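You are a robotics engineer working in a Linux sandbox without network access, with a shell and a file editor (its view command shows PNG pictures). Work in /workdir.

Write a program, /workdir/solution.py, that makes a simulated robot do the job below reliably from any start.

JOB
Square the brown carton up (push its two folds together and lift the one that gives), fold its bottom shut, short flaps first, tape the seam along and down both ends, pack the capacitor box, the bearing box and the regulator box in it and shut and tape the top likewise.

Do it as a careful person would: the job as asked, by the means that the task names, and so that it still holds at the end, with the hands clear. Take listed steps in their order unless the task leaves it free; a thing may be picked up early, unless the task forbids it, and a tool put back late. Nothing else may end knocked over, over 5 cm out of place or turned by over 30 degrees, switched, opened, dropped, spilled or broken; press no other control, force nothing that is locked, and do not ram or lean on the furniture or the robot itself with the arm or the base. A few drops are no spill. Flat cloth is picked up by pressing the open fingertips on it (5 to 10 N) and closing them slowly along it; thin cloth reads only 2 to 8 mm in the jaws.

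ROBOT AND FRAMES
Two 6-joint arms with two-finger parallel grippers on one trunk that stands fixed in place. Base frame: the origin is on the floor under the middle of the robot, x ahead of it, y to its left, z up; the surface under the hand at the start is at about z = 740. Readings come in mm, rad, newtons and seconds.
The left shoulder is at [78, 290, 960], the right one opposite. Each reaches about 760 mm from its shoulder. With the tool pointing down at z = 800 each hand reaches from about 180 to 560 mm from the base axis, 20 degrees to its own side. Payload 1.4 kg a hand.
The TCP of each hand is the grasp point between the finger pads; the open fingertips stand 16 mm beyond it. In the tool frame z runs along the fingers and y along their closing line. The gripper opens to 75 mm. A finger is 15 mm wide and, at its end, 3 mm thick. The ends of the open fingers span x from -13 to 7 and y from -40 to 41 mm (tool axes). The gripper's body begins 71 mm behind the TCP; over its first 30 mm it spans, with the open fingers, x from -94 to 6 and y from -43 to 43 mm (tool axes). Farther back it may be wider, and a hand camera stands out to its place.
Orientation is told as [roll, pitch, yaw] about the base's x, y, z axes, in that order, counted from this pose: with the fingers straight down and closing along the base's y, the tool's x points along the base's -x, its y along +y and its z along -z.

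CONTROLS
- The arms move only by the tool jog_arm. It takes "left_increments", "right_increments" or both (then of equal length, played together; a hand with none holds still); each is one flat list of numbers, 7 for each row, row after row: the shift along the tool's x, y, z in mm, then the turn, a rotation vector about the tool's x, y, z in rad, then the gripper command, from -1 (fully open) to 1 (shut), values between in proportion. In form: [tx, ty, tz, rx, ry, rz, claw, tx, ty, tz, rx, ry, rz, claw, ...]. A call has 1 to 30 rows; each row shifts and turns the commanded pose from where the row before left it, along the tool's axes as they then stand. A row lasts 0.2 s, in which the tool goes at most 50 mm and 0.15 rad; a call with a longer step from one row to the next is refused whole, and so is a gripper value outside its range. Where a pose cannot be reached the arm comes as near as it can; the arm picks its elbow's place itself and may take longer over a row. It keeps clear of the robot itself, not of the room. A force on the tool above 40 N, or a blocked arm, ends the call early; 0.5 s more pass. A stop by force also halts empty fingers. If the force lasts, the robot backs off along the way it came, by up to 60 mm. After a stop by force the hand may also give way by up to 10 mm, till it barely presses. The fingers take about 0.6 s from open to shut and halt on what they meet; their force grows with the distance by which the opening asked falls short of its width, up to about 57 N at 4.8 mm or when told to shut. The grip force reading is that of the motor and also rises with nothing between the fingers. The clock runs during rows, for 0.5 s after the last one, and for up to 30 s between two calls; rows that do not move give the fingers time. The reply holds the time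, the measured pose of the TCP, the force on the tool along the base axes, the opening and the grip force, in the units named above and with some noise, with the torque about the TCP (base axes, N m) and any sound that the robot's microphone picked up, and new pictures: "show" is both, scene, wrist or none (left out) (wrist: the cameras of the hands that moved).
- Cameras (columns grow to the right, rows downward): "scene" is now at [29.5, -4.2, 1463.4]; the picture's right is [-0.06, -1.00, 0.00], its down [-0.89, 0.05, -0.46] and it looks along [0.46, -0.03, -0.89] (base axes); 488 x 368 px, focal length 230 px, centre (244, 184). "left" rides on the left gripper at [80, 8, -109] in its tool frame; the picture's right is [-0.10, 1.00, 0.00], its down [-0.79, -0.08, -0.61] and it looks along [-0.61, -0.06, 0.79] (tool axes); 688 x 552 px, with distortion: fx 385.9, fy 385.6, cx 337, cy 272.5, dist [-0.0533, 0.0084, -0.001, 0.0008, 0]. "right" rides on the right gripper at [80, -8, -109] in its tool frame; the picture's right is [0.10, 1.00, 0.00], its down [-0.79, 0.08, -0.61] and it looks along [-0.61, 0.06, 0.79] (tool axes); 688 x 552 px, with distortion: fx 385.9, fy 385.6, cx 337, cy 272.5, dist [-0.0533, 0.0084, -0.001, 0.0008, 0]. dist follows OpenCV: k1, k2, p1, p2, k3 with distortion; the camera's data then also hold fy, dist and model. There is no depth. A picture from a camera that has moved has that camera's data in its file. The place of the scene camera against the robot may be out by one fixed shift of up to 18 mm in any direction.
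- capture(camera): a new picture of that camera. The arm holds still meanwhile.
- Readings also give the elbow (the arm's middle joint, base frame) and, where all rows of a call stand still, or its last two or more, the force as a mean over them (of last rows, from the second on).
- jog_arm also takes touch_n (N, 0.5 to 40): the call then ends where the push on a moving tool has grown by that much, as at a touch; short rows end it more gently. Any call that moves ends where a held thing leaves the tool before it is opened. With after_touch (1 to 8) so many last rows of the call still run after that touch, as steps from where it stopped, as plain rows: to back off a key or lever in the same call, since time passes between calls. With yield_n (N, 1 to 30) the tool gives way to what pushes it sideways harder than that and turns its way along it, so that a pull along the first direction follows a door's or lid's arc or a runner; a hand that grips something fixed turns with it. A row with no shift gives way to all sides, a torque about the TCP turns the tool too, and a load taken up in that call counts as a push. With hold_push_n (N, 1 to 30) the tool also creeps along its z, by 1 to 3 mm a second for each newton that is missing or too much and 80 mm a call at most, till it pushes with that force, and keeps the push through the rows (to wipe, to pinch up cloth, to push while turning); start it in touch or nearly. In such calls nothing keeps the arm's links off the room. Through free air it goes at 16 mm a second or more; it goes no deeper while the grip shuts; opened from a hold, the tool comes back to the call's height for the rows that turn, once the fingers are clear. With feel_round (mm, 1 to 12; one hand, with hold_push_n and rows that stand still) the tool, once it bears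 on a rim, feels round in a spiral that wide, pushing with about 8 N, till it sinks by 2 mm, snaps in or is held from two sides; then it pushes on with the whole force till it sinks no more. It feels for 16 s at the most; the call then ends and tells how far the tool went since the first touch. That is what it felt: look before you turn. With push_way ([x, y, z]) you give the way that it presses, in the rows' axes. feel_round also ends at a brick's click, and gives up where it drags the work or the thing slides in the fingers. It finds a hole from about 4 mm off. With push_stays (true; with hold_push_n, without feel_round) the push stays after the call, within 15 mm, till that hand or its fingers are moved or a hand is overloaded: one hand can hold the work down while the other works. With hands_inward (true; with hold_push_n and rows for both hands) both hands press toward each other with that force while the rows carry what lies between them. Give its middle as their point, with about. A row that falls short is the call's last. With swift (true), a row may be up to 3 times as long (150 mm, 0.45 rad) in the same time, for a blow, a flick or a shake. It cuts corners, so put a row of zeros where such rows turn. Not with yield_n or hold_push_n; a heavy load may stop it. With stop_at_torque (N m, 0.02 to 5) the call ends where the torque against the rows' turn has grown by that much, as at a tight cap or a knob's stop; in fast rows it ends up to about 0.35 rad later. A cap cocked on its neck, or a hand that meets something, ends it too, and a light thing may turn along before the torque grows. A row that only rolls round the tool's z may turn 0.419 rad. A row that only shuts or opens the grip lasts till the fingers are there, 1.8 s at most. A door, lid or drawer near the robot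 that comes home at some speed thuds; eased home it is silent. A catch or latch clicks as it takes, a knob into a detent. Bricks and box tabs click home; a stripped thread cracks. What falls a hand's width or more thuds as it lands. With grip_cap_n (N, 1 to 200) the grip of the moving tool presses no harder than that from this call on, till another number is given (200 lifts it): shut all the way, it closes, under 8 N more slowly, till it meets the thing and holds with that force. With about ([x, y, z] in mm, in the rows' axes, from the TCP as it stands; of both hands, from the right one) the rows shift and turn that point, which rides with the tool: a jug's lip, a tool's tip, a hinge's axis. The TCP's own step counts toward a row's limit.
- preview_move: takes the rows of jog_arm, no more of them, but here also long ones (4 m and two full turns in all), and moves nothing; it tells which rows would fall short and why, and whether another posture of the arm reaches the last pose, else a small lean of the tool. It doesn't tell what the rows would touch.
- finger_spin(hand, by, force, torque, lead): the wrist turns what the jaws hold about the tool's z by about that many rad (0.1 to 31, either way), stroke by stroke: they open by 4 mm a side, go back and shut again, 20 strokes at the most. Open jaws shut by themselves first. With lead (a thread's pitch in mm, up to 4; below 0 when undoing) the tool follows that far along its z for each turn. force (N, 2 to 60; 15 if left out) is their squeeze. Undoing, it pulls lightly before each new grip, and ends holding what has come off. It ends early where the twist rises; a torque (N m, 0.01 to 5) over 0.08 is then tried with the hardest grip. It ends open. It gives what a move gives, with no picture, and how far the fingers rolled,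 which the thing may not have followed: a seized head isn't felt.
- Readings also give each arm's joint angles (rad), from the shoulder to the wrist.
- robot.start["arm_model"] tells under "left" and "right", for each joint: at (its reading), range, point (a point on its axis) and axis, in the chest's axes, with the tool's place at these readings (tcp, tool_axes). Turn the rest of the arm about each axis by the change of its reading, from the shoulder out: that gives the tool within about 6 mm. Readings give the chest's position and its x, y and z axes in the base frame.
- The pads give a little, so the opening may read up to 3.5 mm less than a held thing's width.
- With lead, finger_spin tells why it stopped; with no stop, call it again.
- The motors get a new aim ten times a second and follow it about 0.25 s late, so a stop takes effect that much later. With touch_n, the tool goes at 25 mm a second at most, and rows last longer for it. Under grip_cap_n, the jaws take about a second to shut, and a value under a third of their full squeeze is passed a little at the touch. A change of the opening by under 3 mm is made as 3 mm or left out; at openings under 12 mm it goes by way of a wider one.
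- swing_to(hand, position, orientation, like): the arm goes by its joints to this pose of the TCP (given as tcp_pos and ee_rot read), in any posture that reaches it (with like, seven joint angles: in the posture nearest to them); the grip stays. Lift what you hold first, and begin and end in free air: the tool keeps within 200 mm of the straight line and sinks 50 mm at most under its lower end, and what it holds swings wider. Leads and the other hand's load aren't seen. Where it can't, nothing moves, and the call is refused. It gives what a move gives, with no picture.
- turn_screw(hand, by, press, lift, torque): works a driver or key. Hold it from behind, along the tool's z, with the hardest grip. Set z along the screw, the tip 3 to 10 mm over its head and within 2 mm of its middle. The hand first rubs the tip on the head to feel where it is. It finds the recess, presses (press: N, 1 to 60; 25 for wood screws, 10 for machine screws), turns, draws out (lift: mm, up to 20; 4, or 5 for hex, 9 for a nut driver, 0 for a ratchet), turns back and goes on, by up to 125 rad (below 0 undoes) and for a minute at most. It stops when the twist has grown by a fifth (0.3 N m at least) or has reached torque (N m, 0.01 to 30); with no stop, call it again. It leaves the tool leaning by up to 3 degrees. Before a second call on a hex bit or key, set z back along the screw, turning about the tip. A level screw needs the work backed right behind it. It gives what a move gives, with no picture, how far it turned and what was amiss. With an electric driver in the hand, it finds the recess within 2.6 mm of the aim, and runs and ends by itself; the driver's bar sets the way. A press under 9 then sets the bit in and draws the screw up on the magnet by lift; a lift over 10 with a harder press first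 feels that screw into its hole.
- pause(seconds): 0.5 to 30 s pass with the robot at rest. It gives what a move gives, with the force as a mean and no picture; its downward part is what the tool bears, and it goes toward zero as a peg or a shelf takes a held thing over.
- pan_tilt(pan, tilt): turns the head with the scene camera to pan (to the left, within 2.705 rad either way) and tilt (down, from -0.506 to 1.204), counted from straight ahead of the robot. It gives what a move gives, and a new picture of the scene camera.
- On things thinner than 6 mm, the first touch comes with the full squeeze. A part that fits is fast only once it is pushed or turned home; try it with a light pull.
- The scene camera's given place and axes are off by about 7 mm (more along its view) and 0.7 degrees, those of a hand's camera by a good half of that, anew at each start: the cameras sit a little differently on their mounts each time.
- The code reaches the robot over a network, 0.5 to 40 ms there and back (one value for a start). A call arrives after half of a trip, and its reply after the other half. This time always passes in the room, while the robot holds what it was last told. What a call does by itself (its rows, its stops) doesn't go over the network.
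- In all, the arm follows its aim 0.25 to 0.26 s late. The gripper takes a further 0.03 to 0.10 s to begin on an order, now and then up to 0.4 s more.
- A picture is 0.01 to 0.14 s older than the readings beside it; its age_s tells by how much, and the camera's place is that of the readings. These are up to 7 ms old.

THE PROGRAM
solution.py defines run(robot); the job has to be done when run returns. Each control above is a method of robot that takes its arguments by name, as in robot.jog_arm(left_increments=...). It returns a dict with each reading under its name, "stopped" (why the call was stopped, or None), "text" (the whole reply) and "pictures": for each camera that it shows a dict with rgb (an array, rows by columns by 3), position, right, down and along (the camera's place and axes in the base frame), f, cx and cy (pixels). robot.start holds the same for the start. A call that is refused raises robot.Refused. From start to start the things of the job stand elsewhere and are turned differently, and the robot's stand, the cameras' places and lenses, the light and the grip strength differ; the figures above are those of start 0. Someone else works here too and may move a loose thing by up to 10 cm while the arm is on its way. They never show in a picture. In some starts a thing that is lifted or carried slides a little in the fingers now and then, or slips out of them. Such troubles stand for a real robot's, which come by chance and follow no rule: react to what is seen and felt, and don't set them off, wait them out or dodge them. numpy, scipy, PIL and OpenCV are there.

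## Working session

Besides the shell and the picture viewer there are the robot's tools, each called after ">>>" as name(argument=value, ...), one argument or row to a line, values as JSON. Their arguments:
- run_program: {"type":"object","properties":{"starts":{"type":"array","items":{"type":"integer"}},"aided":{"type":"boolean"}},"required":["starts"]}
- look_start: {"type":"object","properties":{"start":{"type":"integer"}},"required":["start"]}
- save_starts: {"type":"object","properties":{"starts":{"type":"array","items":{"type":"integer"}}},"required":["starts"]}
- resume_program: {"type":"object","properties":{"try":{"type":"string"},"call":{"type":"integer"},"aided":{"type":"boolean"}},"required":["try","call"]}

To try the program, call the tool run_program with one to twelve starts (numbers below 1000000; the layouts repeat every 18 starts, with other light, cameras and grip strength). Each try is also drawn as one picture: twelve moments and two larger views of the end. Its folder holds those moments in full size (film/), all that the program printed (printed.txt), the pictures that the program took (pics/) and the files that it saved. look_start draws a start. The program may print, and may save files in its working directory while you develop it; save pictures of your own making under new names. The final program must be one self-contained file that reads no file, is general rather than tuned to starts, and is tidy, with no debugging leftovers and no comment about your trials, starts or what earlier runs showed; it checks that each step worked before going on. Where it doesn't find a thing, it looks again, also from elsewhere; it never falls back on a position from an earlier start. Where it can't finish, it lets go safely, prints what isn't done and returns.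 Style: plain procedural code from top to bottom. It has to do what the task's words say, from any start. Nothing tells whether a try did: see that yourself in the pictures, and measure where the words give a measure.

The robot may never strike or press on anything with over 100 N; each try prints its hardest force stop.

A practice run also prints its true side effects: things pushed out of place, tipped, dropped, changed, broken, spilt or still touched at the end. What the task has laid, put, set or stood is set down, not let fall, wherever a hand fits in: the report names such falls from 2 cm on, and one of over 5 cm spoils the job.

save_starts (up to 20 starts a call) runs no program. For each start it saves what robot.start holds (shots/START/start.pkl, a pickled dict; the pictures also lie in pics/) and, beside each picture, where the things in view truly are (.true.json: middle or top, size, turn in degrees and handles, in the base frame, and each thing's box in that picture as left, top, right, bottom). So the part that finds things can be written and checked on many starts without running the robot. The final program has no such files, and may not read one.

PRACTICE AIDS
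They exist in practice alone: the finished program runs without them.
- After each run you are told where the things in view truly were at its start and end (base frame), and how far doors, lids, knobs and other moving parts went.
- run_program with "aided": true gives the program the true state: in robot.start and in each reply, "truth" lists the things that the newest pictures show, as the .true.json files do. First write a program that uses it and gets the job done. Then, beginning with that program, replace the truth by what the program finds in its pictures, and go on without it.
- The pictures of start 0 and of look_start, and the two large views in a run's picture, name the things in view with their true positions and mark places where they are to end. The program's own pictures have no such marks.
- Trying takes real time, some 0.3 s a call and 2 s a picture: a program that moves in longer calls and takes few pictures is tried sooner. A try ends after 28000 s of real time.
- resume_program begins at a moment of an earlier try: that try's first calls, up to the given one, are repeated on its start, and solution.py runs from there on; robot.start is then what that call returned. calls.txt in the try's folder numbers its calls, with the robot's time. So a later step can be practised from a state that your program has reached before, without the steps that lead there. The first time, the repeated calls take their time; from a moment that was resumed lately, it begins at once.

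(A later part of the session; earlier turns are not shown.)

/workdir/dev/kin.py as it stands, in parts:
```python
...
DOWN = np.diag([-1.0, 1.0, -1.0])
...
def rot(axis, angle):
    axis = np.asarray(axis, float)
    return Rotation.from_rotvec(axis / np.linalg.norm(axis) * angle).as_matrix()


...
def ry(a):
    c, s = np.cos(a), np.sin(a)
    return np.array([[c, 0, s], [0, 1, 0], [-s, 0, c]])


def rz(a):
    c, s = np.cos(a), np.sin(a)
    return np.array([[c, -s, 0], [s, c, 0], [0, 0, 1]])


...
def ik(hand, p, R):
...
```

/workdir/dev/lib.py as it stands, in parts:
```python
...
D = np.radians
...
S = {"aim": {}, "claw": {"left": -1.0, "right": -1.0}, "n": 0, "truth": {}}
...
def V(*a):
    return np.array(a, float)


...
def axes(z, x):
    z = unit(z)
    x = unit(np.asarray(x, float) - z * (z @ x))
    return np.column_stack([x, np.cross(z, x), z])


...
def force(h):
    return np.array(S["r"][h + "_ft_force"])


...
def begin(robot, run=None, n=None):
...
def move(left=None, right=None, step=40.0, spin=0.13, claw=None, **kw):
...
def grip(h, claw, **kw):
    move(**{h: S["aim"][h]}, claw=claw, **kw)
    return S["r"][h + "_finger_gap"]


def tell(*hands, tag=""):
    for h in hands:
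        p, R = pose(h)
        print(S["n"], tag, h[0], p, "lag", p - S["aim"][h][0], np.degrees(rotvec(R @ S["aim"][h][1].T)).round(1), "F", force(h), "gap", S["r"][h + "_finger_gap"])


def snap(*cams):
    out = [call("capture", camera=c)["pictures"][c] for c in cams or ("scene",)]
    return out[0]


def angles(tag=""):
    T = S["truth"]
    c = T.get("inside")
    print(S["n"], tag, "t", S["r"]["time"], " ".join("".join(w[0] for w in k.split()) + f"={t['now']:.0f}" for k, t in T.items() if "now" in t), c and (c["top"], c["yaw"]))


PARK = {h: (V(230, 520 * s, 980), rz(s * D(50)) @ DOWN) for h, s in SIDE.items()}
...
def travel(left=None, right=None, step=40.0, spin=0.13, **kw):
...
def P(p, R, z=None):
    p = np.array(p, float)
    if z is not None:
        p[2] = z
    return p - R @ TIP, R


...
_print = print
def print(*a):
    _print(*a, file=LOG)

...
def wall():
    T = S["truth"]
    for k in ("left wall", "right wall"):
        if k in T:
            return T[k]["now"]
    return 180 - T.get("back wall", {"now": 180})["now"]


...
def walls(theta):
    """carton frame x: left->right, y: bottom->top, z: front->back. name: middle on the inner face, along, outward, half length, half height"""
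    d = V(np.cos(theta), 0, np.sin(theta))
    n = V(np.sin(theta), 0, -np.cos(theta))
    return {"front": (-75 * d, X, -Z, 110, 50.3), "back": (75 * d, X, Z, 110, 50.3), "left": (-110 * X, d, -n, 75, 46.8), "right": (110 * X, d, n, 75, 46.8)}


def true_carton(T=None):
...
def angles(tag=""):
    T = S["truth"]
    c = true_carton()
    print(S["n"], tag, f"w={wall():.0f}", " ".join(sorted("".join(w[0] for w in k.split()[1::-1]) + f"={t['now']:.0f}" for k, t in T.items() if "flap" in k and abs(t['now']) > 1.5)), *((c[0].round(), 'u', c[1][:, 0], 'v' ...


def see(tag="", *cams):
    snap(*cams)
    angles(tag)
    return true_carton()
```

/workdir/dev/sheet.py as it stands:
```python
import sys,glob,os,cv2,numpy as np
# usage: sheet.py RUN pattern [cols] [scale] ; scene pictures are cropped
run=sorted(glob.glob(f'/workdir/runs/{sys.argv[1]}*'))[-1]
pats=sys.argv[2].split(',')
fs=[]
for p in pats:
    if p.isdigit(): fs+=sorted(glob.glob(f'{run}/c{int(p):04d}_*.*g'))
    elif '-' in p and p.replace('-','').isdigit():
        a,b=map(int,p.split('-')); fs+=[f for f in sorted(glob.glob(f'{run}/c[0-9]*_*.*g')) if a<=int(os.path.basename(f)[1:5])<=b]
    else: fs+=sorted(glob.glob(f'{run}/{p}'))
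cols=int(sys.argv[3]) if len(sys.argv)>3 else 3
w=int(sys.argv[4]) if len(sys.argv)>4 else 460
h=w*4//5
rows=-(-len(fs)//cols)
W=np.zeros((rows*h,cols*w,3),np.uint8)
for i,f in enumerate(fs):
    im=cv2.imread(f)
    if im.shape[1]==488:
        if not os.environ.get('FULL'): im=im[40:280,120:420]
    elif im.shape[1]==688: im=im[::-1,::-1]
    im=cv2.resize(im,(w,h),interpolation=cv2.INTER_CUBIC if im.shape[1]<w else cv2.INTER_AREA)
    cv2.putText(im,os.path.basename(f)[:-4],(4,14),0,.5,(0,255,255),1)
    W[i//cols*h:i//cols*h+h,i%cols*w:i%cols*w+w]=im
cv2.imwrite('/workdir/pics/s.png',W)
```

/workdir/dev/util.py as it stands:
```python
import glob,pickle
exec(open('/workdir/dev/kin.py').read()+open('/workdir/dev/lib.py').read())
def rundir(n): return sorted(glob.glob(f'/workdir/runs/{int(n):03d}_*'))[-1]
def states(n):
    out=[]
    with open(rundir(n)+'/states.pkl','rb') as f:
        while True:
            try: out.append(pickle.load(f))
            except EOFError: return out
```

```bash
cd /workdir && ./l
```

```text
/workdir/runs/021_start17
6 slid w=2  [ 424. -184.  746.] u [ 0.02 -1.    0.  ] v [ 1.    0.02 -0.  ]
[431.32 -11.96 743.07] [ 428.63 -370.44  740.31]
15 18 [432.58 -14.42 743.72] [ 428.15 -359.75  777.91] [ 6.4 12.7  4.1] [  2.2 -15.    1.9] 16.4
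3 90 [428.54  -9.12 740.59] [ 428.68 -220.42  879.83] [-2.9  3.9  4.2] [ 4.6 -1.3  0.3] 90.7
3 120 [428.54  -9.12 740.69] [ 429.81 -144.4   865.39] [-1.7  4.5  3.6] [ 0.9 -1.6  0.4] 122.8
3 132 [428.54  -9.12 740.69] [ 430.2  -130.44  846.75] [-1.8  3.9  3.6] [-1.2 -4.4  2.3] 135.0
0 90 [428.93  -8.42 740.29] [ 426.34 -221.74  877.4 ] [-2.1  1.7  6. ] [ 1.   0.8 -0.9] 92.1
25 squared w=75  [ 429. -130.  816.] u [-0.08 -1.   -0.  ] v [ 1.   -0.08  0.  ]
27  r [ 327.5 -142.6  892.3] lag [-0.55 -0.39  2.3 ] [ 0.3 -0.2 -0.1] F [-1.8 -0.1  1.7] gap 74.9
  ## 28 ['left_mean force: [1.45, 1.51, 0.29]', 'right_mean force: [-0.4, 0.17, 0.61]']
29 pinched w=63 bb=-10 tf=2 [ 426. -125.  812.] u [-0.15 -0.99 -0.  ] v [ 0.99 -0.15 -0.04]
31  w=59 bb=-10 tf=4 [429. -93. 853.] u [-0.16 -0.99 -0.  ] v [ 0.88 -0.14 -0.45]
32  w=53 tf=4 [408. -52. 880.] u [-0.15 -0.99  0.  ] v [ 0.46 -0.07 -0.89]
Traceback (most recent call last):
  File "solution.py", line 279, in run
    f(robot)
    ~^^^^^^^
  File "solution.py", line 390, in run
    square(V(430,-120,740)); stand()
                             ~~~~~^^
  File "solution.py", line 384, in stand
    move(right=(g + (G - g) * t + 25 * Z * np.sin(t * 2.2) + 30 * Z * np.sin(t * np.pi), rot(-u, D(78) * t) @ R), step=20, spin=.08); angles()
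    ~~~~^^^^^^^^^^^^^^^^^^^^^^^^^^^^^^^^^^^^^^^^^^^^^^^^^^^^^^^^^^^^^^^^^^^^^^^^^^^^^^^^^^^^^^^^^^^^^^^^^^^^^^^^^^^^^^^^^^^^^^^^^^^^
  File "solution.py", line 182, in move
    raise RuntimeError(f"reach {h} {m[0]} {ik(h, *m)}")
RuntimeError: reach right [452.06 -85.7  987.35] (array([ 0.57,  1.05,  0.24,  1.9 ,  1.54, -0.92]), np.float64(-0.36029461767694637))
```

View /workdir/runs/021_start17/film.png

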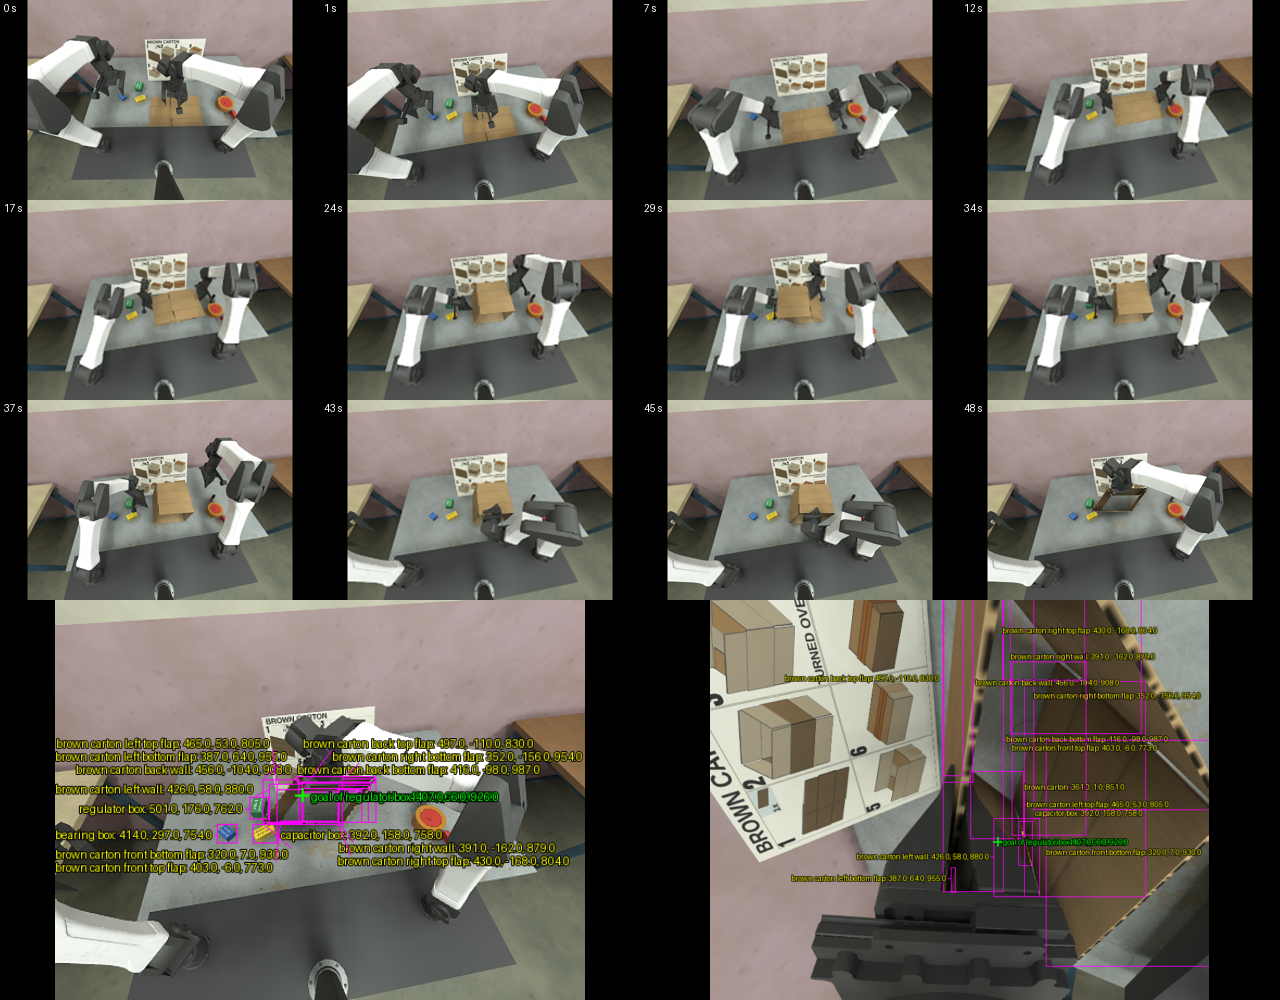

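```bash
cd /workdir/dev && python3 - <<'E'
exec(open('util.py').read())
for k,a in ((21,14),(12,30),(13,44)):
  out=[]
  for n,name,s,_ in states(k):
    S.update(s)
    if n>=a: out.append(f"{n}:{s['r']['time']:.0f}s:{wall():.1f}")
  _print(k,' '.join(out))
E
```

```text
21 14:22s:55.7 15:24s:72.5 16:25s:90.7 17:26s:105.9 18:28s:122.8 19:29s:135.0 20:31s:114.4 21:33s:92.1 22:34s:75.7 23:36s:74.7 24:37s:74.7 25:37s:74.7 26:42s:74.7 27:43s:74.7 28:44s:62.8 29:44s:62.8 30:44s:62.8 31:46s:59.2 32:48s:53.1
12 36:35s:135.0 37:37s:135.0 38:37s:119.3 39:39s:119.3 40:39s:103.2 41:40s:103.2 42:40s:87.3 43:42s:87.3 44:42s:70.9 45:43s:70.9 46:43s:69.2 47:46s:69.2 48:46s:68.3 49:77s:68.3 50:77s:68.3 51:80s:68.3 52:80s:68.3
13 53:81s:68.3 54:85s:68.3
```

```bash
cd /workdir/dev && python3 - <<'E'
exec(open('util.py').read())
for roll in (0,90):
  _print('roll',roll)
  for z in (760,800,850,900,950,980,1010,1050,1100):
    o=[]
    for pit in (-30,-15,0,15,30,45,60,75,90):
        R=ry(-D(pit))@DOWN@rz(D(roll))
        ok=[r for r in range(50,800,5) if ik('right',V(60+r,-300,z),R)[1]>0.03]
        o.append(f"{pit}:{ok[0]}-{ok[-1]}" if ok else f"{pit}:--")
    _print(z,*o)
E
```

```text
roll 0
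760 -30:50-350 -15:50-425 0:60-485 15:125-550 30:190-610 45:255-670 60:320-715 75:465-745 90:590-745
800 -30:50-335 -15:50-415 0:50-480 15:80-545 30:165-610 45:245-670 60:300-715 75:430-750 90:570-760
850 -30:50-305 -15:50-390 0:50-470 15:50-535 30:70-600 45:140-660 60:290-715 75:350-750 90:535-765
900 -30:50-255 -15:50-355 0:50-450 15:50-515 30:50-585 45:120-650 60:185-705 75:325-750 90:480-770
950 -30:70-125 -15:50-290 0:50-410 15:50-495 30:50-565 45:90-635 60:160-695 75:220-745 90:350-770
980 -30:-- -15:145-190 0:75-375 15:60-480 30:50-550 45:90-620 60:140-685 75:210-735 90:330-765
1010 -30:-- -15:-- 0:130-315 15:85-450 30:60-530 45:90-605 60:125-675 75:190-730 90:240-760
1050 -30:-- -15:-- 0:-- 15:135-400 30:85-500 45:90-580 60:125-655 75:160-715 90:225-755
1100 -30:-- -15:-- 0:-- 15:-- 30:135-455 45:90-540 60:125-620 75:150-690 90:190-735
roll 90
760 -30:50-380 -15:50-465 0:95-525 15:160-590 30:225-650 45:55-700 60:80-730 75:95-740 90:105-730
800 -30:50-360 -15:50-450 0:50-525 15:130-585 30:210-645 45:55-700 60:80-735 75:95-750 90:105-745
850 -30:50-320 -15:50-425 0:50-510 15:50-575 30:50-640 45:55-695 60:80-735 75:95-760 90:105-755
900 -30:50-255 -15:50-385 0:50-490 15:50-560 30:75-625 45:95-685 60:80-735 75:95-760 90:105-765
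950 -30:-- -15:100-305 0:70-450 15:70-540 30:95-610 45:120-675 60:140-725 75:150-760 90:105-770
980 -30:-- -15:-- 0:110-415 15:90-525 30:105-595 45:125-660 60:145-720 75:160-755 90:375-770
1010 -30:-- -15:-- 0:170-360 15:115-505 30:110-580 45:130-650 60:150-710 75:160-750 90:335-765
1050 -30:-- -15:-- 0:-- 15:160-460 30:125-555 45:135-630 60:155-690 75:165-740 90:275-760
1100 -30:-- -15:-- 0:-- 15:-- 30:160-510 45:145-595 60:160-665 75:165-720 90:195-750
```

```bash
cd /workdir/dev && cat > e10.py <<'E'
def run(robot):
    begin(robot,'021_start17',25)
    c, C, th = true_carton()
    u, v, w = C.T
    m = walls(th)['back'][0] + V(0, -105, 1.75)
    g = c + C @ m
    R = axes(v * np.cos(D(8)) - Z * np.sin(D(8)), u)
    travel(PARK['left'], (g - 50 * v + 60 * Z, R), claw=-1)
    move(right=[(g - 50 * v + 10 * Z, R), (g, R)], step=20); tell('right')
    grip('right', 1); angles('pinched')
    G = V(335,-90,740) + 127 * Z + rot(-u, D(90)) @ C @ m
    for t in (.2,.4,.6,.8, 1):
        move(right=(g + (G - g) * t + 8 * Z * t + 50 * Z * np.sin(t * np.pi), rot(-u, D(80) * t) @ R), step=20, spin=.08); angles()
    move(right=(G, S['aim']['right'][1]), step=8); angles(); tell('right')
    grip('right', -1); move(right=(G + V(-20, 0, 70), rot(-u, D(55)) @ R)); travel(right=PARK['right']); see('stood')
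E
./mk steps.py e10.py
```

```text
dry end 38
```

>>> resume_program(
  try="021_start17",
  call=25,
  aided=true,
)

```text
start 17: the program ran to its end; ended at 60 s after 13 calls; force stops 0; side effects: none; picture: runs/022_start17/film.png
truly, at the start (base frame, mm): brown carton middle [290.0, -25.0, 742.0], turned -90.0 degrees; capacitor box middle [392.0, 158.0, 758.0], turned -68.0 degrees; brown carton inside top [245.0, -25.0, 818.0], turned -90.0 degrees; bearing box middle [414.0, 297.0, 754.0], turned 44.0 degrees; regulator box middle [501.0, 176.0, 762.0], turned 169.0 degrees; brown carton left wall middle [290.0, 10.0, 748.0], turned to 2.0 degrees (shut 90.0, open 0.0); brown carton front bottom flap middle [201.0, -25.0, 742.0], turned to 0.0 degrees (shut 90.0, open 0.0); brown carton left bottom flap middle [205.0, 10.0, 748.0], turned to 0.0 degrees (shut 90.0, open 0.0); brown carton back wall middle [290.0, -175.0, 751.0], turned to 178.0 degrees (shut 90.0, open 0.0); brown carton back bottom flap middle [201.0, -175.0, 751.0], turned to 0.0 degrees (shut 90.0, open 0.0); brown carton left top flap middle [375.0, 10.0, 748.0], turned to 0.0 degrees (shut 90.0, open 0.0); brown carton front top flap middle [379.0, -25.0, 742.0], turned to 0.0 degrees (shut 90.0, open 0.0); brown carton back top flap middle [379.0, -175.0, 751.0], turned to 0.0 degrees (shut 90.0, open 0.0); carton leaflet middle [669.0, -100.0, 873.0], turned -90.0 degrees; red tape gun middle [304.0, -466.0, 769.0], turned 10.0 degrees
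truly, at the end (base frame, mm): brown carton middle [345.0, -164.0, 742.0], turned -117.0 degrees; capacitor box middle [392.0, 158.0, 758.0], turned -68.0 degrees; bearing box middle [414.0, 297.0, 754.0], turned 44.0 degrees; regulator box middle [501.0, 176.0, 762.0], turned 169.0 degrees; red tape gun middle [304.0, -466.0, 769.0], turned 10.0 degrees; brown carton right top flap middle [364.0, -315.0, 817.0], turned to -0.0 degrees (shut 90.0, open 0.0); brown carton right bottom flap middle [213.0, -239.0, 817.0], turned to 0.3 degrees (shut 90.0, open 0.0); brown carton back top flap middle [411.0, -230.0, 893.0], turned to 0.0 degrees (shut 90.0, open 0.0); brown carton back wall middle [332.0, -190.0, 893.0], turned to 101.4 degrees (shut 90.0, open 0.0); brown carton back bottom flap middle [253.0, -150.0, 891.0], turned to 1.6 degrees (shut 90.0, open 0.0); brown carton front top flap middle [425.0, -204.0, 742.0], turned to 0.2 degrees (shut 90.0, open 0.0)
truly, parts that move: brown carton left wall turns from 90 (shut) to 0 (open) degrees: 2 at the start, 2 to 135 on the way, 78.6 at the end; brown carton front bottom flap turns from 90 (shut) to 0 (open) degrees: 0 at the start, 0 to 2.9 on the way, 1.3 at the end; brown carton left bottom flap turns from 90 (shut) to 0 (open) degrees: 0 at the start, -1 to 0 on the way, -1 at the end; brown carton back wall turns from 90 (shut) to 0 (open) degrees: 178 at the start, 45 to 178 on the way, 101.4 at the end; brown carton back bottom flap turns from 90 (shut) to 0 (open) degrees: 0 at the start, 0 to 4.3 on the way, 1.6 at the end; brown carton left top flap turns from 90 (shut) to 0 (open) degrees: 0 at the start, 0 to 0 on the way, -0 at the end; brown carton front top flap turns from 90 (shut) to 0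 (open) degrees: 0 at the start, 0 to 0.2 on the way, 0.2 at the end; brown carton back top flap turns from 90 (shut) to 0 (open) degrees: 0 at the start, 0 to 0 on the way, 0 at the end
```

```bash
cd /workdir && ./l
```

```text
/workdir/runs/022_start17
27  r [ 324.9 -133.3  905.2] lag [ 1.83  8.51 15.21] [ 4.6 -2.5  0.2] F [-2.8  1.9  9. ] gap 74.2
  ## 28 ['left_mean force: [1.71, 1.14, 0.67]', 'right_mean force: [-1.35, 1.11, 3.94]']
28 pinched w=125 bb=4 [ 364. -125.  806.] u [-0.45 -0.89 -0.  ] v [ 0.89 -0.45  0.01]
29  w=79 bb=2 [ 339. -176.  818.] u [-0.45 -0.89 -0.  ] v [ 0.89 -0.45 -0.  ]
30  w=79 bb=2 [ 339. -177.  818.] u [-0.45 -0.89  0.  ] v [ 0.89 -0.45  0.  ]
31  w=79 bb=2 [ 339. -177.  818.] u [-0.45 -0.89  0.  ] v [ 0.89 -0.45  0.  ]
32  w=79 bb=2 [ 339. -177.  818.] u [-0.45 -0.89  0.  ] v [ 0.89 -0.45  0.  ]
33  w=79 bb=2 [ 339. -177.  818.] u [-0.45 -0.89  0.  ] v [ 0.89 -0.45  0.  ]
34  w=79 bb=2 [ 339. -177.  818.] u [-0.45 -0.89  0.  ] v [ 0.89 -0.45  0.  ]
34  r [ 407.1 -115.9  975.3] lag [ 0.05 -0.19  3.16] [-0.1 -0.4  0.2] F [3.1 2.6 1.6] gap 0.0
  ## 35 ['left_mean force: [1.55, 1.09, 0.49]', 'right_mean force: [-0.3, 0.01, -0.13]']
38 stood w=79 bb=2 [ 339. -177.  817.] u [-0.45 -0.89  0.  ] v [ 0.89 -0.45  0.  ]
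```

```bash
cd /workdir/dev && sed -i "s/    travel(PARK\['left'\], (g - 50 \* v + 60 \* Z, R), claw=-1)/    travel(PARK['left'], (g - 30 * v + 150 * Z, R), claw=-1); move(right=(g - 50 * v + 60 * Z, R))/" e10.py && ./mk steps.py e10.py
```

```text
dry end 39
```

>>> resume_program(
  try="021_start17",
  call=25,
  aided=true,
)

```text
start 17: the program ran to its end; ended at 61 s after 14 calls; force stops 0; side effects: none; picture: runs/023_start17/film.png
truly, at the start (base frame, mm): brown carton middle [290.0, -25.0, 742.0], turned -90.0 degrees; capacitor box middle [392.0, 158.0, 758.0], turned -68.0 degrees; brown carton inside top [245.0, -25.0, 818.0], turned -90.0 degrees; bearing box middle [414.0, 297.0, 754.0], turned 44.0 degrees; regulator box middle [501.0, 176.0, 762.0], turned 169.0 degrees; brown carton left wall middle [290.0, 10.0, 748.0], turned to 2.0 degrees (shut 90.0, open 0.0); brown carton front bottom flap middle [201.0, -25.0, 742.0], turned to 0.0 degrees (shut 90.0, open 0.0); brown carton left bottom flap middle [205.0, 10.0, 748.0], turned to 0.0 degrees (shut 90.0, open 0.0); brown carton back wall middle [290.0, -175.0, 751.0], turned to 178.0 degrees (shut 90.0, open 0.0); brown carton back bottom flap middle [201.0, -175.0, 751.0], turned to 0.0 degrees (shut 90.0, open 0.0); brown carton left top flap middle [375.0, 10.0, 748.0], turned to 0.0 degrees (shut 90.0, open 0.0); brown carton front top flap middle [379.0, -25.0, 742.0], turned to 0.0 degrees (shut 90.0, open 0.0); brown carton back top flap middle [379.0, -175.0, 751.0], turned to 0.0 degrees (shut 90.0, open 0.0); carton leaflet middle [669.0, -100.0, 873.0], turned -90.0 degrees; red tape gun middle [304.0, -466.0, 769.0], turned 10.0 degrees
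truly, at the end (base frame, mm): brown carton middle [312.0, 1.0, 866.0], turned -104.0 degrees; capacitor box middle [390.0, 161.0, 758.0], turned -72.0 degrees; brown carton inside top [387.0, -18.0, 911.0], turned -104.0 degrees; bearing box middle [414.0, 297.0, 754.0], turned 44.0 degrees; regulator box middle [501.0, 176.0, 762.0], turned 169.0 degrees; red tape gun middle [304.0, -466.0, 769.0], turned 10.0 degrees; brown carton right bottom flap middle [339.0, -162.0, 951.0], turned to -0.0 degrees (shut 90.0, open 0.0); brown carton right wall middle [339.0, -162.0, 866.0], turned to 57.6 degrees (shut 90.0, open 0.0); brown carton right top flap middle [339.0, -162.0, 782.0], turned to -0.0 degrees (shut 90.0, open 0.0)
truly, parts that move: brown carton left wall turns from 90 (shut) to 0 (open) degrees: 2 at the start, 2 to 74.7 on the way, 57.6 at the end; brown carton front bottom flap turns from 90 (shut) to 0 (open) degrees: 0 at the start, 0 to 0.2 on the way, 0.2 at the end; brown carton left bottom flap turns from 90 (shut) to 0 (open) degrees: 0 at the start, 0 to 0 on the way, -0 at the end; brown carton back wall turns from 90 (shut) to 0 (open) degrees: 178 at the start, 105.3 to 178 on the way, 122.4 at the end; brown carton back bottom flap turns from 90 (shut) to 0 (open) degrees: 0 at the start, -9.2 to 2.4 on the way, 1.4 at the end; brown carton left top flap turns from 90 (shut) to 0 (open) degrees: 0 at the start, -1.5 to 0 on the way, -1.4 at the end; brown carton front top flap turns from 90 (shut) to 0 (open) degrees: 0 at the start, 0 to 4.6 on the way, 1.5 at the end; brown carton back top flap turns from 90 (shut) to 0 (open) degrees: 0 at the start, 0 to 0 on the way, -0 at the end
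```

```bash
cd /workdir && ./l
```

```text
/workdir/runs/023_start17
28  r [ 322.  -143.   891.5] lag [-1.07 -1.19  1.51] [-0.   0.2  0. ] F [-0.7 -0.6  1.5] gap 74.9
  ## 29 ['left_mean force: [1.52, 1.21, 0.33]', 'right_mean force: [-0.91, -0.48, 1.66]']
29 pinched w=69 bb=-6 [ 430. -127.  815.] u [-0.1  -0.99 -0.01] v [ 0.99 -0.1  -0.01]
30  w=67 bb=-9 tf=3 [ 425. -118.  836.] u [-0.11 -0.99 -0.  ] v [ 0.97 -0.1  -0.23]
31  w=64 bb=-9 tf=4 [ 416. -106.  857.] u [-0.12 -0.99  0.  ] v [ 0.88 -0.1  -0.47]
32  w=58 bb=-9 tf=4 [407. -89. 871.] u [-0.12 -0.99 -0.  ] v [ 0.73 -0.09 -0.68]
33  w=45 bb=-7 tf=5 [400. -67. 875.] u [-0.13 -0.99 -0.  ] v [ 0.48 -0.06 -0.88]
34  w=40 bb=-2 tf=3 [381. -51. 872.] u [-0.13 -0.99 -0.  ] v [ 0.14 -0.02 -0.99]
35  w=42 bb=2 tf=3 [371. -52. 869.] u [-0.12 -0.99 -0.  ] v [ 0.04 -0.   -1.  ]
35  r [ 411.5 -117.   979.5] lag [ 4.45 -1.29  7.36] [ 0.3 -2.   0.1] F [2.2 0.6 2.9] gap 2.4
  ## 36 ['left_mean force: [1.73, 0.98, 0.24]', 'right_mean force: [-0.52, -0.56, 0.35]']
39 stood w=58  [366. -54. 866.] u [-0.24 -0.97  0.  ] v [-0. -0. -1.]
```

```bash
cd /workdir/dev && cat >> steps.py <<'E'


def hinge(name, end='bottom', cc=None):
    c, C, th = cc or true_carton()
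    m, a, n, hl, hh = walls(th)[name]
    s = 1 if end == 'top' else -1
    return c + C @ (m + 1.75 * n + s * hh * Y), C @ a, C @ n, s * C[:, 1]
E
cat > e11.py <<'E'
def run(robot):
    begin(robot,'023_start17',39)
    h,a,n,up=hinge('left'); RL=axes(-Z*np.cos(D(30))+a*np.sin(D(30)),-a)
    h2,a2,n2,_=hinge('right'); RR=axes(-Z*np.cos(D(35))-n2*np.sin(D(35)),n2)
    travel((h+140*Z-40*a,RL),(h2+120*Z+50*n2,RR)); grip('right',1)
    move((h+55*Z,RL)); grip('left',1); see('held')
    for al in (-20,20,45,10,70,90,30,110,130,60,150,170,60):
        h2,a2,n2,_=hinge('right'); t=np.interp(al,[0,60,90,130],[35,30,15,0])
        RR=axes(-Z*np.cos(D(t))-n2*np.sin(D(t)),n2)
        move(right=P(h2+55*(Z*np.cos(D(al))-n2*np.sin(D(al))),RR),step=10); angles(al); tell('right')
        if al in (90,170): snap('scene','right')
E
./mk steps.py e11.py
```

```text
dry end 61
```

>>> resume_program(
  try="023_start17",
  call=39,
  aided=true,
)

```text
start 17: the program ran to its end; ended at 80 s after 14 calls; force stops 0; side effects: spares left bottom is still touched; spares right bottom is still touched; spares front bottom is still touched; picture: runs/024_start17/film.png
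truly, at the start (base frame, mm): brown carton middle [290.0, -25.0, 742.0], turned -90.0 degrees; capacitor box middle [392.0, 158.0, 758.0], turned -68.0 degrees; brown carton inside top [245.0, -25.0, 818.0], turned -90.0 degrees; bearing box middle [414.0, 297.0, 754.0], turned 44.0 degrees; regulator box middle [501.0, 176.0, 762.0], turned 169.0 degrees; brown carton left wall middle [290.0, 10.0, 748.0], turned to 2.0 degrees (shut 90.0, open 0.0); brown carton front bottom flap middle [201.0, -25.0, 742.0], turned to 0.0 degrees (shut 90.0, open 0.0); brown carton left bottom flap middle [205.0, 10.0, 748.0], turned to 0.0 degrees (shut 90.0, open 0.0); brown carton back wall middle [290.0, -175.0, 751.0], turned to 178.0 degrees (shut 90.0, open 0.0); brown carton back bottom flap middle [201.0, -175.0, 751.0], turned to 0.0 degrees (shut 90.0, open 0.0); brown carton left top flap middle [375.0, 10.0, 748.0], turned to 0.0 degrees (shut 90.0, open 0.0); brown carton front top flap middle [379.0, -25.0, 742.0], turned to 0.0 degrees (shut 90.0, open 0.0); brown carton back top flap middle [379.0, -175.0, 751.0], turned to 0.0 degrees (shut 90.0, open 0.0); carton leaflet middle [669.0, -100.0, 873.0], turned -90.0 degrees; red tape gun middle [304.0, -466.0, 769.0], turned 10.0 degrees
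truly, at the end (base frame, mm): brown carton middle [419.0, 30.0, 867.0], turned -46.0 degrees; capacitor box middle [390.0, 161.0, 758.0], turned -72.0 degrees; bearing box middle [414.0, 297.0, 754.0], turned 44.0 degrees; regulator box middle [501.0, 176.0, 762.0], turned 169.0 degrees; brown carton left bottom flap middle [402.0, 62.0, 951.0], turned to 0.9 degrees (shut 90.0, open 0.0); brown carton right bottom flap middle [555.0, -96.0, 951.0], turned to 3.9 degrees (shut 90.0, open 0.0); brown carton back bottom flap middle [535.0, -66.0, 955.0], turned to -3.7 degrees (shut 90.0, open 0.0); brown carton front bottom flap middle [417.0, 27.0, 955.0], turned to -11.5 degrees (shut 90.0, open 0.0); brown carton left wall middle [399.0, 59.0, 866.0], turned to 2.0 degrees (shut 90.0, open 0.0); brown carton right wall middle [550.0, -101.0, 867.0], turned to 2.0 degrees (shut 90.0, open 0.0); brown carton back wall middle [530.0, -71.0, 866.0], turned to 178.0 degrees (shut 90.0, open 0.0); brown carton right top flap middle [547.0, -104.0, 782.0], turned to -0.8 degrees (shut 90.0, open 0.0); brown carton left top flap middle [397.0, 57.0, 782.0], turned to -1.3 degrees (shut 90.0, open 0.0); brown carton back top flap middle [527.0, -75.0, 778.0], turned to 1.3 degrees (shut 90.0, open 0.0); brown carton front top flap middle [416.0, 27.0, 778.0], turned to 1.0 degrees (shut 90.0, open 0.0); carton leaflet middle [692.0, -90.0, 873.0], turned -85.0 degrees
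truly, parts that move: brown carton left wall turns from 90 (shut) to 0 (open) degrees: 2 at the start, 2 to 74.7 on the way, 2 at the end; brown carton front bottom flap turns from 90 (shut) to 0 (open) degrees: 0 at the start, -11.5 to 0.2 on the way, -11.5 at the end; brown carton left bottom flap turns from 90 (shut) to 0 (open) degrees: 0 at the start, -1.6 to 0.9 on the way, 0.9 at the end; brown carton back wall turns from 90 (shut) to 0 (open) degrees: 178 at the start, 105.3 to 178 on the way, 178 at the end; brown carton back bottom flap turns from 90 (shut) to 0 (open) degrees: 0 at the start, -9.2 to 2.4 on the way, -3.7 at the end; brown carton left top flap turns from 90 (shut) to 0 (open) degrees: 0 at the start, -1.5 to 0 on the way, -1.3 at the end; brown carton front top flap turns from 90 (shut) to 0 (open) degrees: 0 at the start, 0 to 4.6 on the way, 1 at the end; brown carton back top flap turns from 90 (shut) to 0 (open) degrees: 0 at the start, 0 to 1.3 on the way, 1.3 at the end
```

```bash
cd /workdir && ./l; python3 dev/sheet.py 024 40-80 3 460
```

```text
/workdir/runs/024_start17
  ## 41 ['left_mean force: [-0.06, 0.17, -1.09]', 'right_mean force: [0.81, -0.65, 0.61]']
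  ## 43 ['left_mean force: [0.49, -0.06, 1.36]', 'right_mean force: [0.16, -0.58, 0.6]']
44 held w=64  [355. -47. 868.] u [-0.36 -0.93  0.02] v [-0.01 -0.01 -1.  ]
45 -20 w=65 bl=-2 [355. -46. 868.] u [-0.37 -0.93  0.01] v [-0.01 -0.01 -1.  ]
45  r [ 295.1 -170.2  982.6] lag [ 0.35 -1.07  0.6 ] [0.1 0.3 0.2] F [ 1.5 -0.5  1.4] gap 0.0
46 20 w=60 br=5 [365. -49. 868.] u [-0.28 -0.96  0.02] v [-0.01 -0.01 -1.  ]
46  r [ 315.3 -149.1  976.9] lag [-5.45 -6.74 -4.11] [-0.8  1.   0.1] F [-1.2 -2.1 -0.5] gap 0.0
47 45 w=47 bb=-3 br=7 [390. -52. 868.] u [-0.07 -1.    0.01] v [-0.01 -0.01 -1.  ]
47  r [ 353.2 -142.9  971.5] lag [-2.72 -8.51  2.77] [-1.3 -0.  -1. ] F [-2.9 -3.   2.2] gap 0.0
48 10 w=44 br=2 [396. -53. 868.] u [-0.01 -1.    0.01] v [-0.01 -0.01 -1.  ]
48  r [ 378.5 -164.5  980.8] lag [-4.14 -2.39 -2.35] [-0.7  0.7 -0.1] F [-2.9 -0.2 -1.9] gap 0.0
49 70 w=25 bb=-2 br=3 [433. -46. 867.] u [ 0.32 -0.95  0.01] v [-0.02 -0.01 -1.  ]
49  r [ 425.4 -136.7  949.9] lag [-1.43 -4.74  1.37] [-0.3 -0.2 -0.3] F [-4.4 -2.7 -1. ] gap 0.0
50 90 w=4 bb=-3 bf=-9 br=4 [469. -26. 867.] u [ 0.66 -0.76  0.  ] v [-0.02 -0.02 -1.  ]
50  r [ 497.6 -113.5  942.3] lag [-7.29  2.07 12.89] [1.5 0.1 0.3] F [-8.7 -3.6  1.5] gap 0.0
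53 30 w=2 bb=-4 bf=-12 br=4 [475. -21. 867.] u [ 0.7  -0.71  0.  ] v [-0.04 -0.04 -1.  ]
53  r [ 538.2 -102.9  963.8] lag [-16.19  -6.64 -10.3 ] [-2.2  4.4  0.1] F [-9.1 -2.8 -2.5] gap 0.0
Traceback (most recent call last):
  File "solution.py", line 279, in run
    f(robot)
    ~^^^^^^^
  File "solution.py", line 403, in run
    move(right=P(h2+55*(Z*np.cos(D(al))-n2*np.sin(D(al))),RR),step=10); angles(al); tell('right')
    ~~~~^^^^^^^^^^^^^^^^^^^^^^^^^^^^^^^^^^^^^^^^^^^^^^^^^^^^^^^^^^^^^^
  File "solution.py", line 182, in move
    raise RuntimeError(f"reach {h} {m[0]} {ik(h, *m)}")
RuntimeError: reach right [586.33 -62.96 907.87] (array([ 0.44,  1.25,  0.24,  1.53,  1.52, -0.37]), np.float64(-0.8409548006354498))
```

View /workdir/pics/s.png

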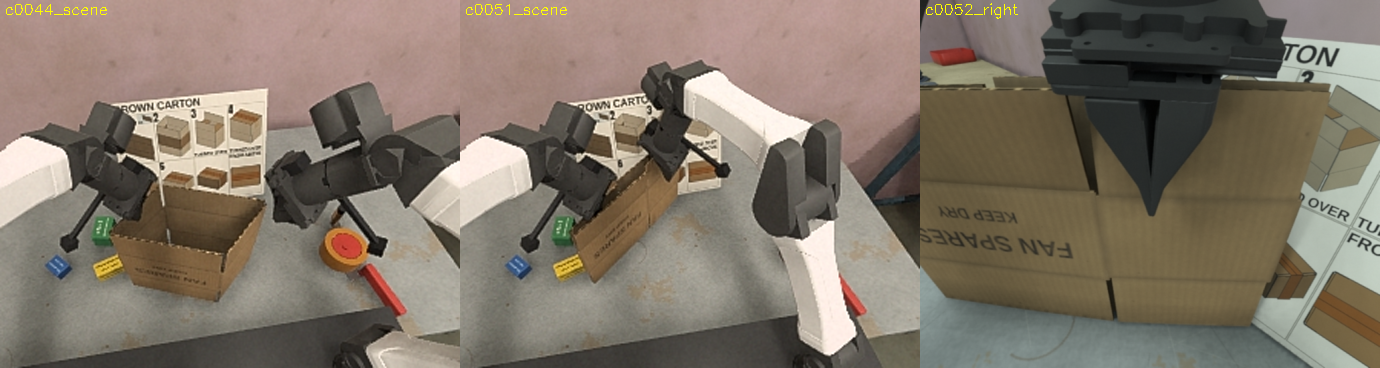

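```bash
cd /workdir/dev
cat > e11.py <<'E'
def run(robot):
    begin(robot,'023_start17',39)
    c,C,th0=true_carton()
    def pts(th,al,t,r=55,s=45,C=C,fix=True):
        o=[]
        for k,g in (('left',-1),('right',1)):
            h,a,n,up=hinge(k,cc=(c,C,D(th)))
            o.append((h+g*s*a+r*(Z*np.cos(D(al))-n*np.sin(D(al)))+5*(n*np.cos(D(al))+Z*np.sin(D(al))),axes(-Z*np.cos(D(t))-n*np.sin(D(t))+.2*a,-a)))
        if fix:
            d=o[1][0]-o[0][0]
            return pts(th,al,t,r,s,rz(az-np.arctan2(d[1],d[0]))@C,False)
        return [P(*x) for x in o]
    o=pts(np.degrees(th0),0,35,fix=False); d=o[1][0]-o[0][0]; az=np.arctan2(d[1],d[0])
    travel(*[(p+50*Z,R) for p,R in pts(40,-30,35)],claw=1)
    move(*pts(45,-20,35))
    for th,al,t in ((60,0,35),(75,0,35),(90,5,35),(90,25,35),(90,45,35),(90,70,35),(90,90,35),(90,70,35),(90,45,35),(90,20,35),(90,70,35),(90,100,35),(90,120,30),(90,135,30),(90,90,35),(90,45,35)):
        move(*pts(th,al,t),step=10); angles((th,al)); tell('left','right')
        if al in (90,135): snap('scene','right')
E
./mk steps.py e11.py
```

```text
Traceback (most recent call last):
  File "/workdir/solution.py", line 279, in run
    f(robot)
    ~^^^^^^^
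  File "/workdir/solution.py", line 407, in run
    travel(*[(p+50*Z,R) for p,R in pts(40,-30,35)],claw=1)
    ~~~~~~^^^^^^^^^^^^^^^^^^^^^^^^^^^^^^^^^^^^^^^^^^^^^^^^
  File "/workdir/solution.py", line 230, in travel
    w = [S["aim"][h]] + joint_path(h, S["aim"][h], g, 12)
                        ~~~~~~~~~~^^^^^^^^^^^^^^^^^^^^^^^
  File "/workdir/solution.py", line 222, in joint_path
    raise RuntimeError(f"reach {h} {b[0]} {qb} {m}")
RuntimeError: reach left [ 378.18  120.06 1020.71] [ 0.31  0.75  0.74  1.86  0.96 -0.62] -0.32740882219362333

dry end 39
```

>>> resume_program(
  try="023_start17",
  call=39,
  aided=true,
)

```text
start 17: the program ran to its end; ended at 61 s after 0 calls; force stops 0; side effects: none; picture: runs/025_start17/film.png
truly, at the start (base frame, mm): brown carton middle [290.0, -25.0, 742.0], turned -90.0 degrees; capacitor box middle [392.0, 158.0, 758.0], turned -68.0 degrees; brown carton inside top [245.0, -25.0, 818.0], turned -90.0 degrees; bearing box middle [414.0, 297.0, 754.0], turned 44.0 degrees; regulator box middle [501.0, 176.0, 762.0], turned 169.0 degrees; brown carton left wall middle [290.0, 10.0, 748.0], turned to 2.0 degrees (shut 90.0, open 0.0); brown carton front bottom flap middle [201.0, -25.0, 742.0], turned to 0.0 degrees (shut 90.0, open 0.0); brown carton left bottom flap middle [205.0, 10.0, 748.0], turned to 0.0 degrees (shut 90.0, open 0.0); brown carton back wall middle [290.0, -175.0, 751.0], turned to 178.0 degrees (shut 90.0, open 0.0); brown carton back bottom flap middle [201.0, -175.0, 751.0], turned to 0.0 degrees (shut 90.0, open 0.0); brown carton left top flap middle [375.0, 10.0, 748.0], turned to 0.0 degrees (shut 90.0, open 0.0); brown carton front top flap middle [379.0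, -25.0, 742.0], turned to 0.0 degrees (shut 90.0, open 0.0); brown carton back top flap middle [379.0, -175.0, 751.0], turned to 0.0 degrees (shut 90.0, open 0.0); carton leaflet middle [669.0, -100.0, 873.0], turned -90.0 degrees; red tape gun middle [304.0, -466.0, 769.0], turned 10.0 degrees
truly, at the end (base frame, mm): brown carton middle [312.0, 1.0, 866.0], turned -104.0 degrees; capacitor box middle [390.0, 161.0, 758.0], turned -72.0 degrees; brown carton inside top [387.0, -18.0, 911.0], turned -104.0 degrees; bearing box middle [414.0, 297.0, 754.0], turned 44.0 degrees; regulator box middle [501.0, 176.0, 762.0], turned 169.0 degrees; red tape gun middle [304.0, -466.0, 769.0], turned 10.0 degrees; brown carton right bottom flap middle [339.0, -162.0, 951.0], turned to -0.0 degrees (shut 90.0, open 0.0); brown carton right wall middle [339.0, -162.0, 866.0], turned to 57.6 degrees (shut 90.0, open 0.0); brown carton right top flap middle [339.0, -162.0, 782.0], turned to -0.0 degrees (shut 90.0, open 0.0)
truly, parts that move: brown carton left wall turns from 90 (shut) to 0 (open) degrees: 2 at the start, 2 to 2 on the way, 2 at the end; brown carton front bottom flap turns from 90 (shut) to 0 (open) degrees: 0 at the start, 0 to 0 on the way, 0 at the end; brown carton left bottom flap turns from 90 (shut) to 0 (open) degrees: 0 at the start, 0 to 0 on the way, 0 at the end; brown carton back wall turns from 90 (shut) to 0 (open) degrees: 178 at the start, 178 to 178 on the way, 178 at the end; brown carton back bottom flap turns from 90 (shut) to 0 (open) degrees: 0 at the start, 0 to 0 on the way, 0 at the end; brown carton left top flap turns from 90 (shut) to 0 (open) degrees: 0 at the start, 0 to 0 on the way, 0 at the end; brown carton front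 top flap turns from 90 (shut) to 0 (open) degrees: 0 at the start, 0 to 0 on the way, 0 at the end; brown carton back top flap turns from 90 (shut) to 0 (open) degrees: 0 at the start, 0 to 0 on the way, 0 at the end
```

```bash
cd /workdir && ./l; python3 dev/sheet.py 025 40-80 3 460
```

```text
/workdir/runs/025_start17
Traceback (most recent call last):
  File "solution.py", line 279, in run
    f(robot)
    ~^^^^^^^
  File "solution.py", line 407, in run
    travel(*[(p+50*Z,R) for p,R in pts(40,-30,35)],claw=1)
    ~~~~~~^^^^^^^^^^^^^^^^^^^^^^^^^^^^^^^^^^^^^^^^^^^^^^^^
  File "solution.py", line 230, in travel
    w = [S["aim"][h]] + joint_path(h, S["aim"][h], g, 12)
                        ~~~~~~~~~~^^^^^^^^^^^^^^^^^^^^^^^
  File "solution.py", line 222, in joint_path
    raise RuntimeError(f"reach {h} {b[0]} {qb} {m}")
RuntimeError: reach left [ 378.18  120.06 1020.71] [ 0.31  0.75  0.74  1.86  0.96 -0.62] -0.32740882219362333
Traceback (most recent call last):
  File "/workdir/dev/sheet.py", line 24, in <module>
    cv2.imwrite('/workdir/pics/s.png',W)
    ~~~~~~~~~~~^^^^^^^^^^^^^^^^^^^^^^^^^
cv2.error: OpenCV(4.12.0) /io/opencv/modules/imgcodecs/src/loadsave.cpp:1146: error: (-215:Assertion failed) !_img.empty() in function 'imwrite'
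```

View /workdir/pics/s.png

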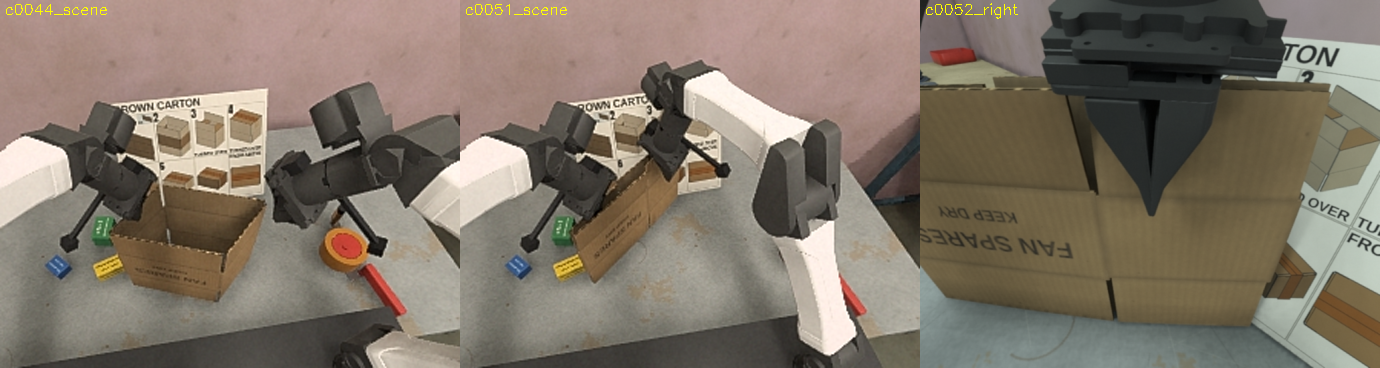

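```bash
cd /workdir/dev && cat > e11.py <<'E'
def run(robot):
    begin(robot,'023_start17',39)
    c,C,th0=true_carton()
    def pts(th,al,t,s=45,yaw=-90,r=55):
        o=[]
        C=rz(D(yaw))@np.column_stack([X,-Z,Y])
        for k,g in (('left',-1),('right',1)):
            h,a,n,up=hinge(k,cc=(c,C,D(th)))
            o.append((h+g*s*a+r*(Z*np.cos(D(al))-n*np.sin(D(al)))+5*(n*np.cos(D(al))+Z*np.sin(D(al))),axes(-Z*np.cos(D(t))+g*Y*np.sin(D(t))+X*s/120,-X)))
        return [P(*x) for x in o]
    travel(*[(p+50*Z,R) for p,R in pts(58,-30,45,yaw=-104)],claw=1)
    move(*pts(58,-20,40,yaw=-104))
    for w in ((60,0,40,45,-103),(75,0,40,45,-97),(90,5,35),(90,25,35),(90,45,35),(90,70,35,30),(90,90,35,10),(90,70,35,10),(90,45,35,10),(90,10,45,30),(90,70,35,0),(90,100,35,0),(90,120,30,0),(90,135,30,0),(90,90,35,0),(90,30,45,20)):
        move(*pts(*w),step=10); angles(w); print('   ',force('left'),force('right'))
        if w[1] in (90,135,10): snap('scene')
E
./mk steps.py e11.py
```

```text
dry end 61
```

>>> resume_program(
  try="023_start17",
  call=39,
  aided=true,
)

```text
start 17: the program ran to its end; ended at 85 s after 22 calls; force stops 0; side effects: none; picture: runs/026_start17/film.png
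truly, at the start (base frame, mm): brown carton middle [290.0, -25.0, 742.0], turned -90.0 degrees; capacitor box middle [392.0, 158.0, 758.0], turned -68.0 degrees; brown carton inside top [245.0, -25.0, 818.0], turned -90.0 degrees; bearing box middle [414.0, 297.0, 754.0], turned 44.0 degrees; regulator box middle [501.0, 176.0, 762.0], turned 169.0 degrees; brown carton left wall middle [290.0, 10.0, 748.0], turned to 2.0 degrees (shut 90.0, open 0.0); brown carton front bottom flap middle [201.0, -25.0, 742.0], turned to 0.0 degrees (shut 90.0, open 0.0); brown carton left bottom flap middle [205.0, 10.0, 748.0], turned to 0.0 degrees (shut 90.0, open 0.0); brown carton back wall middle [290.0, -175.0, 751.0], turned to 178.0 degrees (shut 90.0, open 0.0); brown carton back bottom flap middle [201.0, -175.0, 751.0], turned to 0.0 degrees (shut 90.0, open 0.0); brown carton left top flap middle [375.0, 10.0, 748.0], turned to 0.0 degrees (shut 90.0, open 0.0); brown carton front top flap middle [379.0, -25.0, 742.0], turned to 0.0 degrees (shut 90.0, open 0.0); brown carton back top flap middle [379.0, -175.0, 751.0], turned to 0.0 degrees (shut 90.0, open 0.0); carton leaflet middle [669.0, -100.0, 873.0], turned -90.0 degrees; red tape gun middle [304.0, -466.0, 769.0], turned 10.0 degrees
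truly, at the end (base frame, mm): brown carton middle [367.0, -107.0, 866.0], turned -28.0 degrees; capacitor box middle [390.0, 161.0, 758.0], turned -72.0 degrees; brown carton inside top [403.0, -39.0, 911.0], turned -28.0 degrees; bearing box middle [414.0, 297.0, 754.0], turned 44.0 degrees; regulator box middle [501.0, 176.0, 762.0], turned 169.0 degrees; brown carton front bottom flap middle [367.0, -106.0, 955.0], turned to 1.4 degrees (shut 90.0, open 0.0); brown carton left bottom flap middle [334.0, -14.0, 951.0], turned to -0.7 degrees (shut 90.0, open 0.0); brown carton left wall middle [334.0, -15.0, 866.0], turned to 57.8 degrees (shut 90.0, open 0.0); brown carton right bottom flap middle [530.0, -119.0, 951.0], turned to 1.4 degrees (shut 90.0, open 0.0); brown carton back bottom flap middle [499.0, -27.0, 955.0], turned to -1.3 degrees (shut 90.0, open 0.0); brown carton right wall middle [531.0, -120.0, 866.0], turned to 57.8 degrees (shut 90.0, open 0.0); brown carton left top flap middle [334.0, -14.0, 782.0], turned to -1.3 degrees (shut 90.0, open 0.0); brown carton back wall middle [498.0, -28.0, 866.0], turned to 122.2 degrees (shut 90.0, open 0.0); brown carton front top flap middle [367.0, -107.0, 778.0], turned to -0.6 degrees (shut 90.0, open 0.0); brown carton right top flap middle [531.0, -120.0, 782.0], turned to -0.2 degrees (shut 90.0, open 0.0); brown carton back top flap middle [498.0, -29.0, 778.0], turned to 1.2 degrees (shut 90.0, open 0.0)
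truly, parts that move: brown carton left wall turns from 90 (shut) to 0 (open) degrees: 2 at the start, 2 to 71.6 on the way, 57.8 at the end; brown carton front bottom flap turns from 90 (shut) to 0 (open) degrees: 0 at the start, -0.4 to 8 on the way, 1.4 at the end; brown carton left bottom flap turns from 90 (shut) to 0 (open) degrees: 0 at the start, -2.7 to 5.9 on the way, -0.7 at the end; brown carton back wall turns from 90 (shut) to 0 (open) degrees: 178 at the start, 108.4 to 178 on the way, 122.2 at the end; brown carton back bottom flap turns from 90 (shut) to 0 (open) degrees: 0 at the start, -1.4 to 1.4 on the way, -1.3 at the end; brown carton left top flap turns from 90 (shut) to 0 (open) degrees: 0 at the start, -1.3 to 0 on the way, -1.3 at the end; brown carton front top flap turns from 90 (shut) to 0 (open) degrees: 0 at the start, -3.7 to 1.5 on the way, -0.6 at the end; brown carton back top flap turns from 90 (shut) to 0 (open) degrees: 0 at the start, -0.1 to 7 on the way, 1.2 at the end
```

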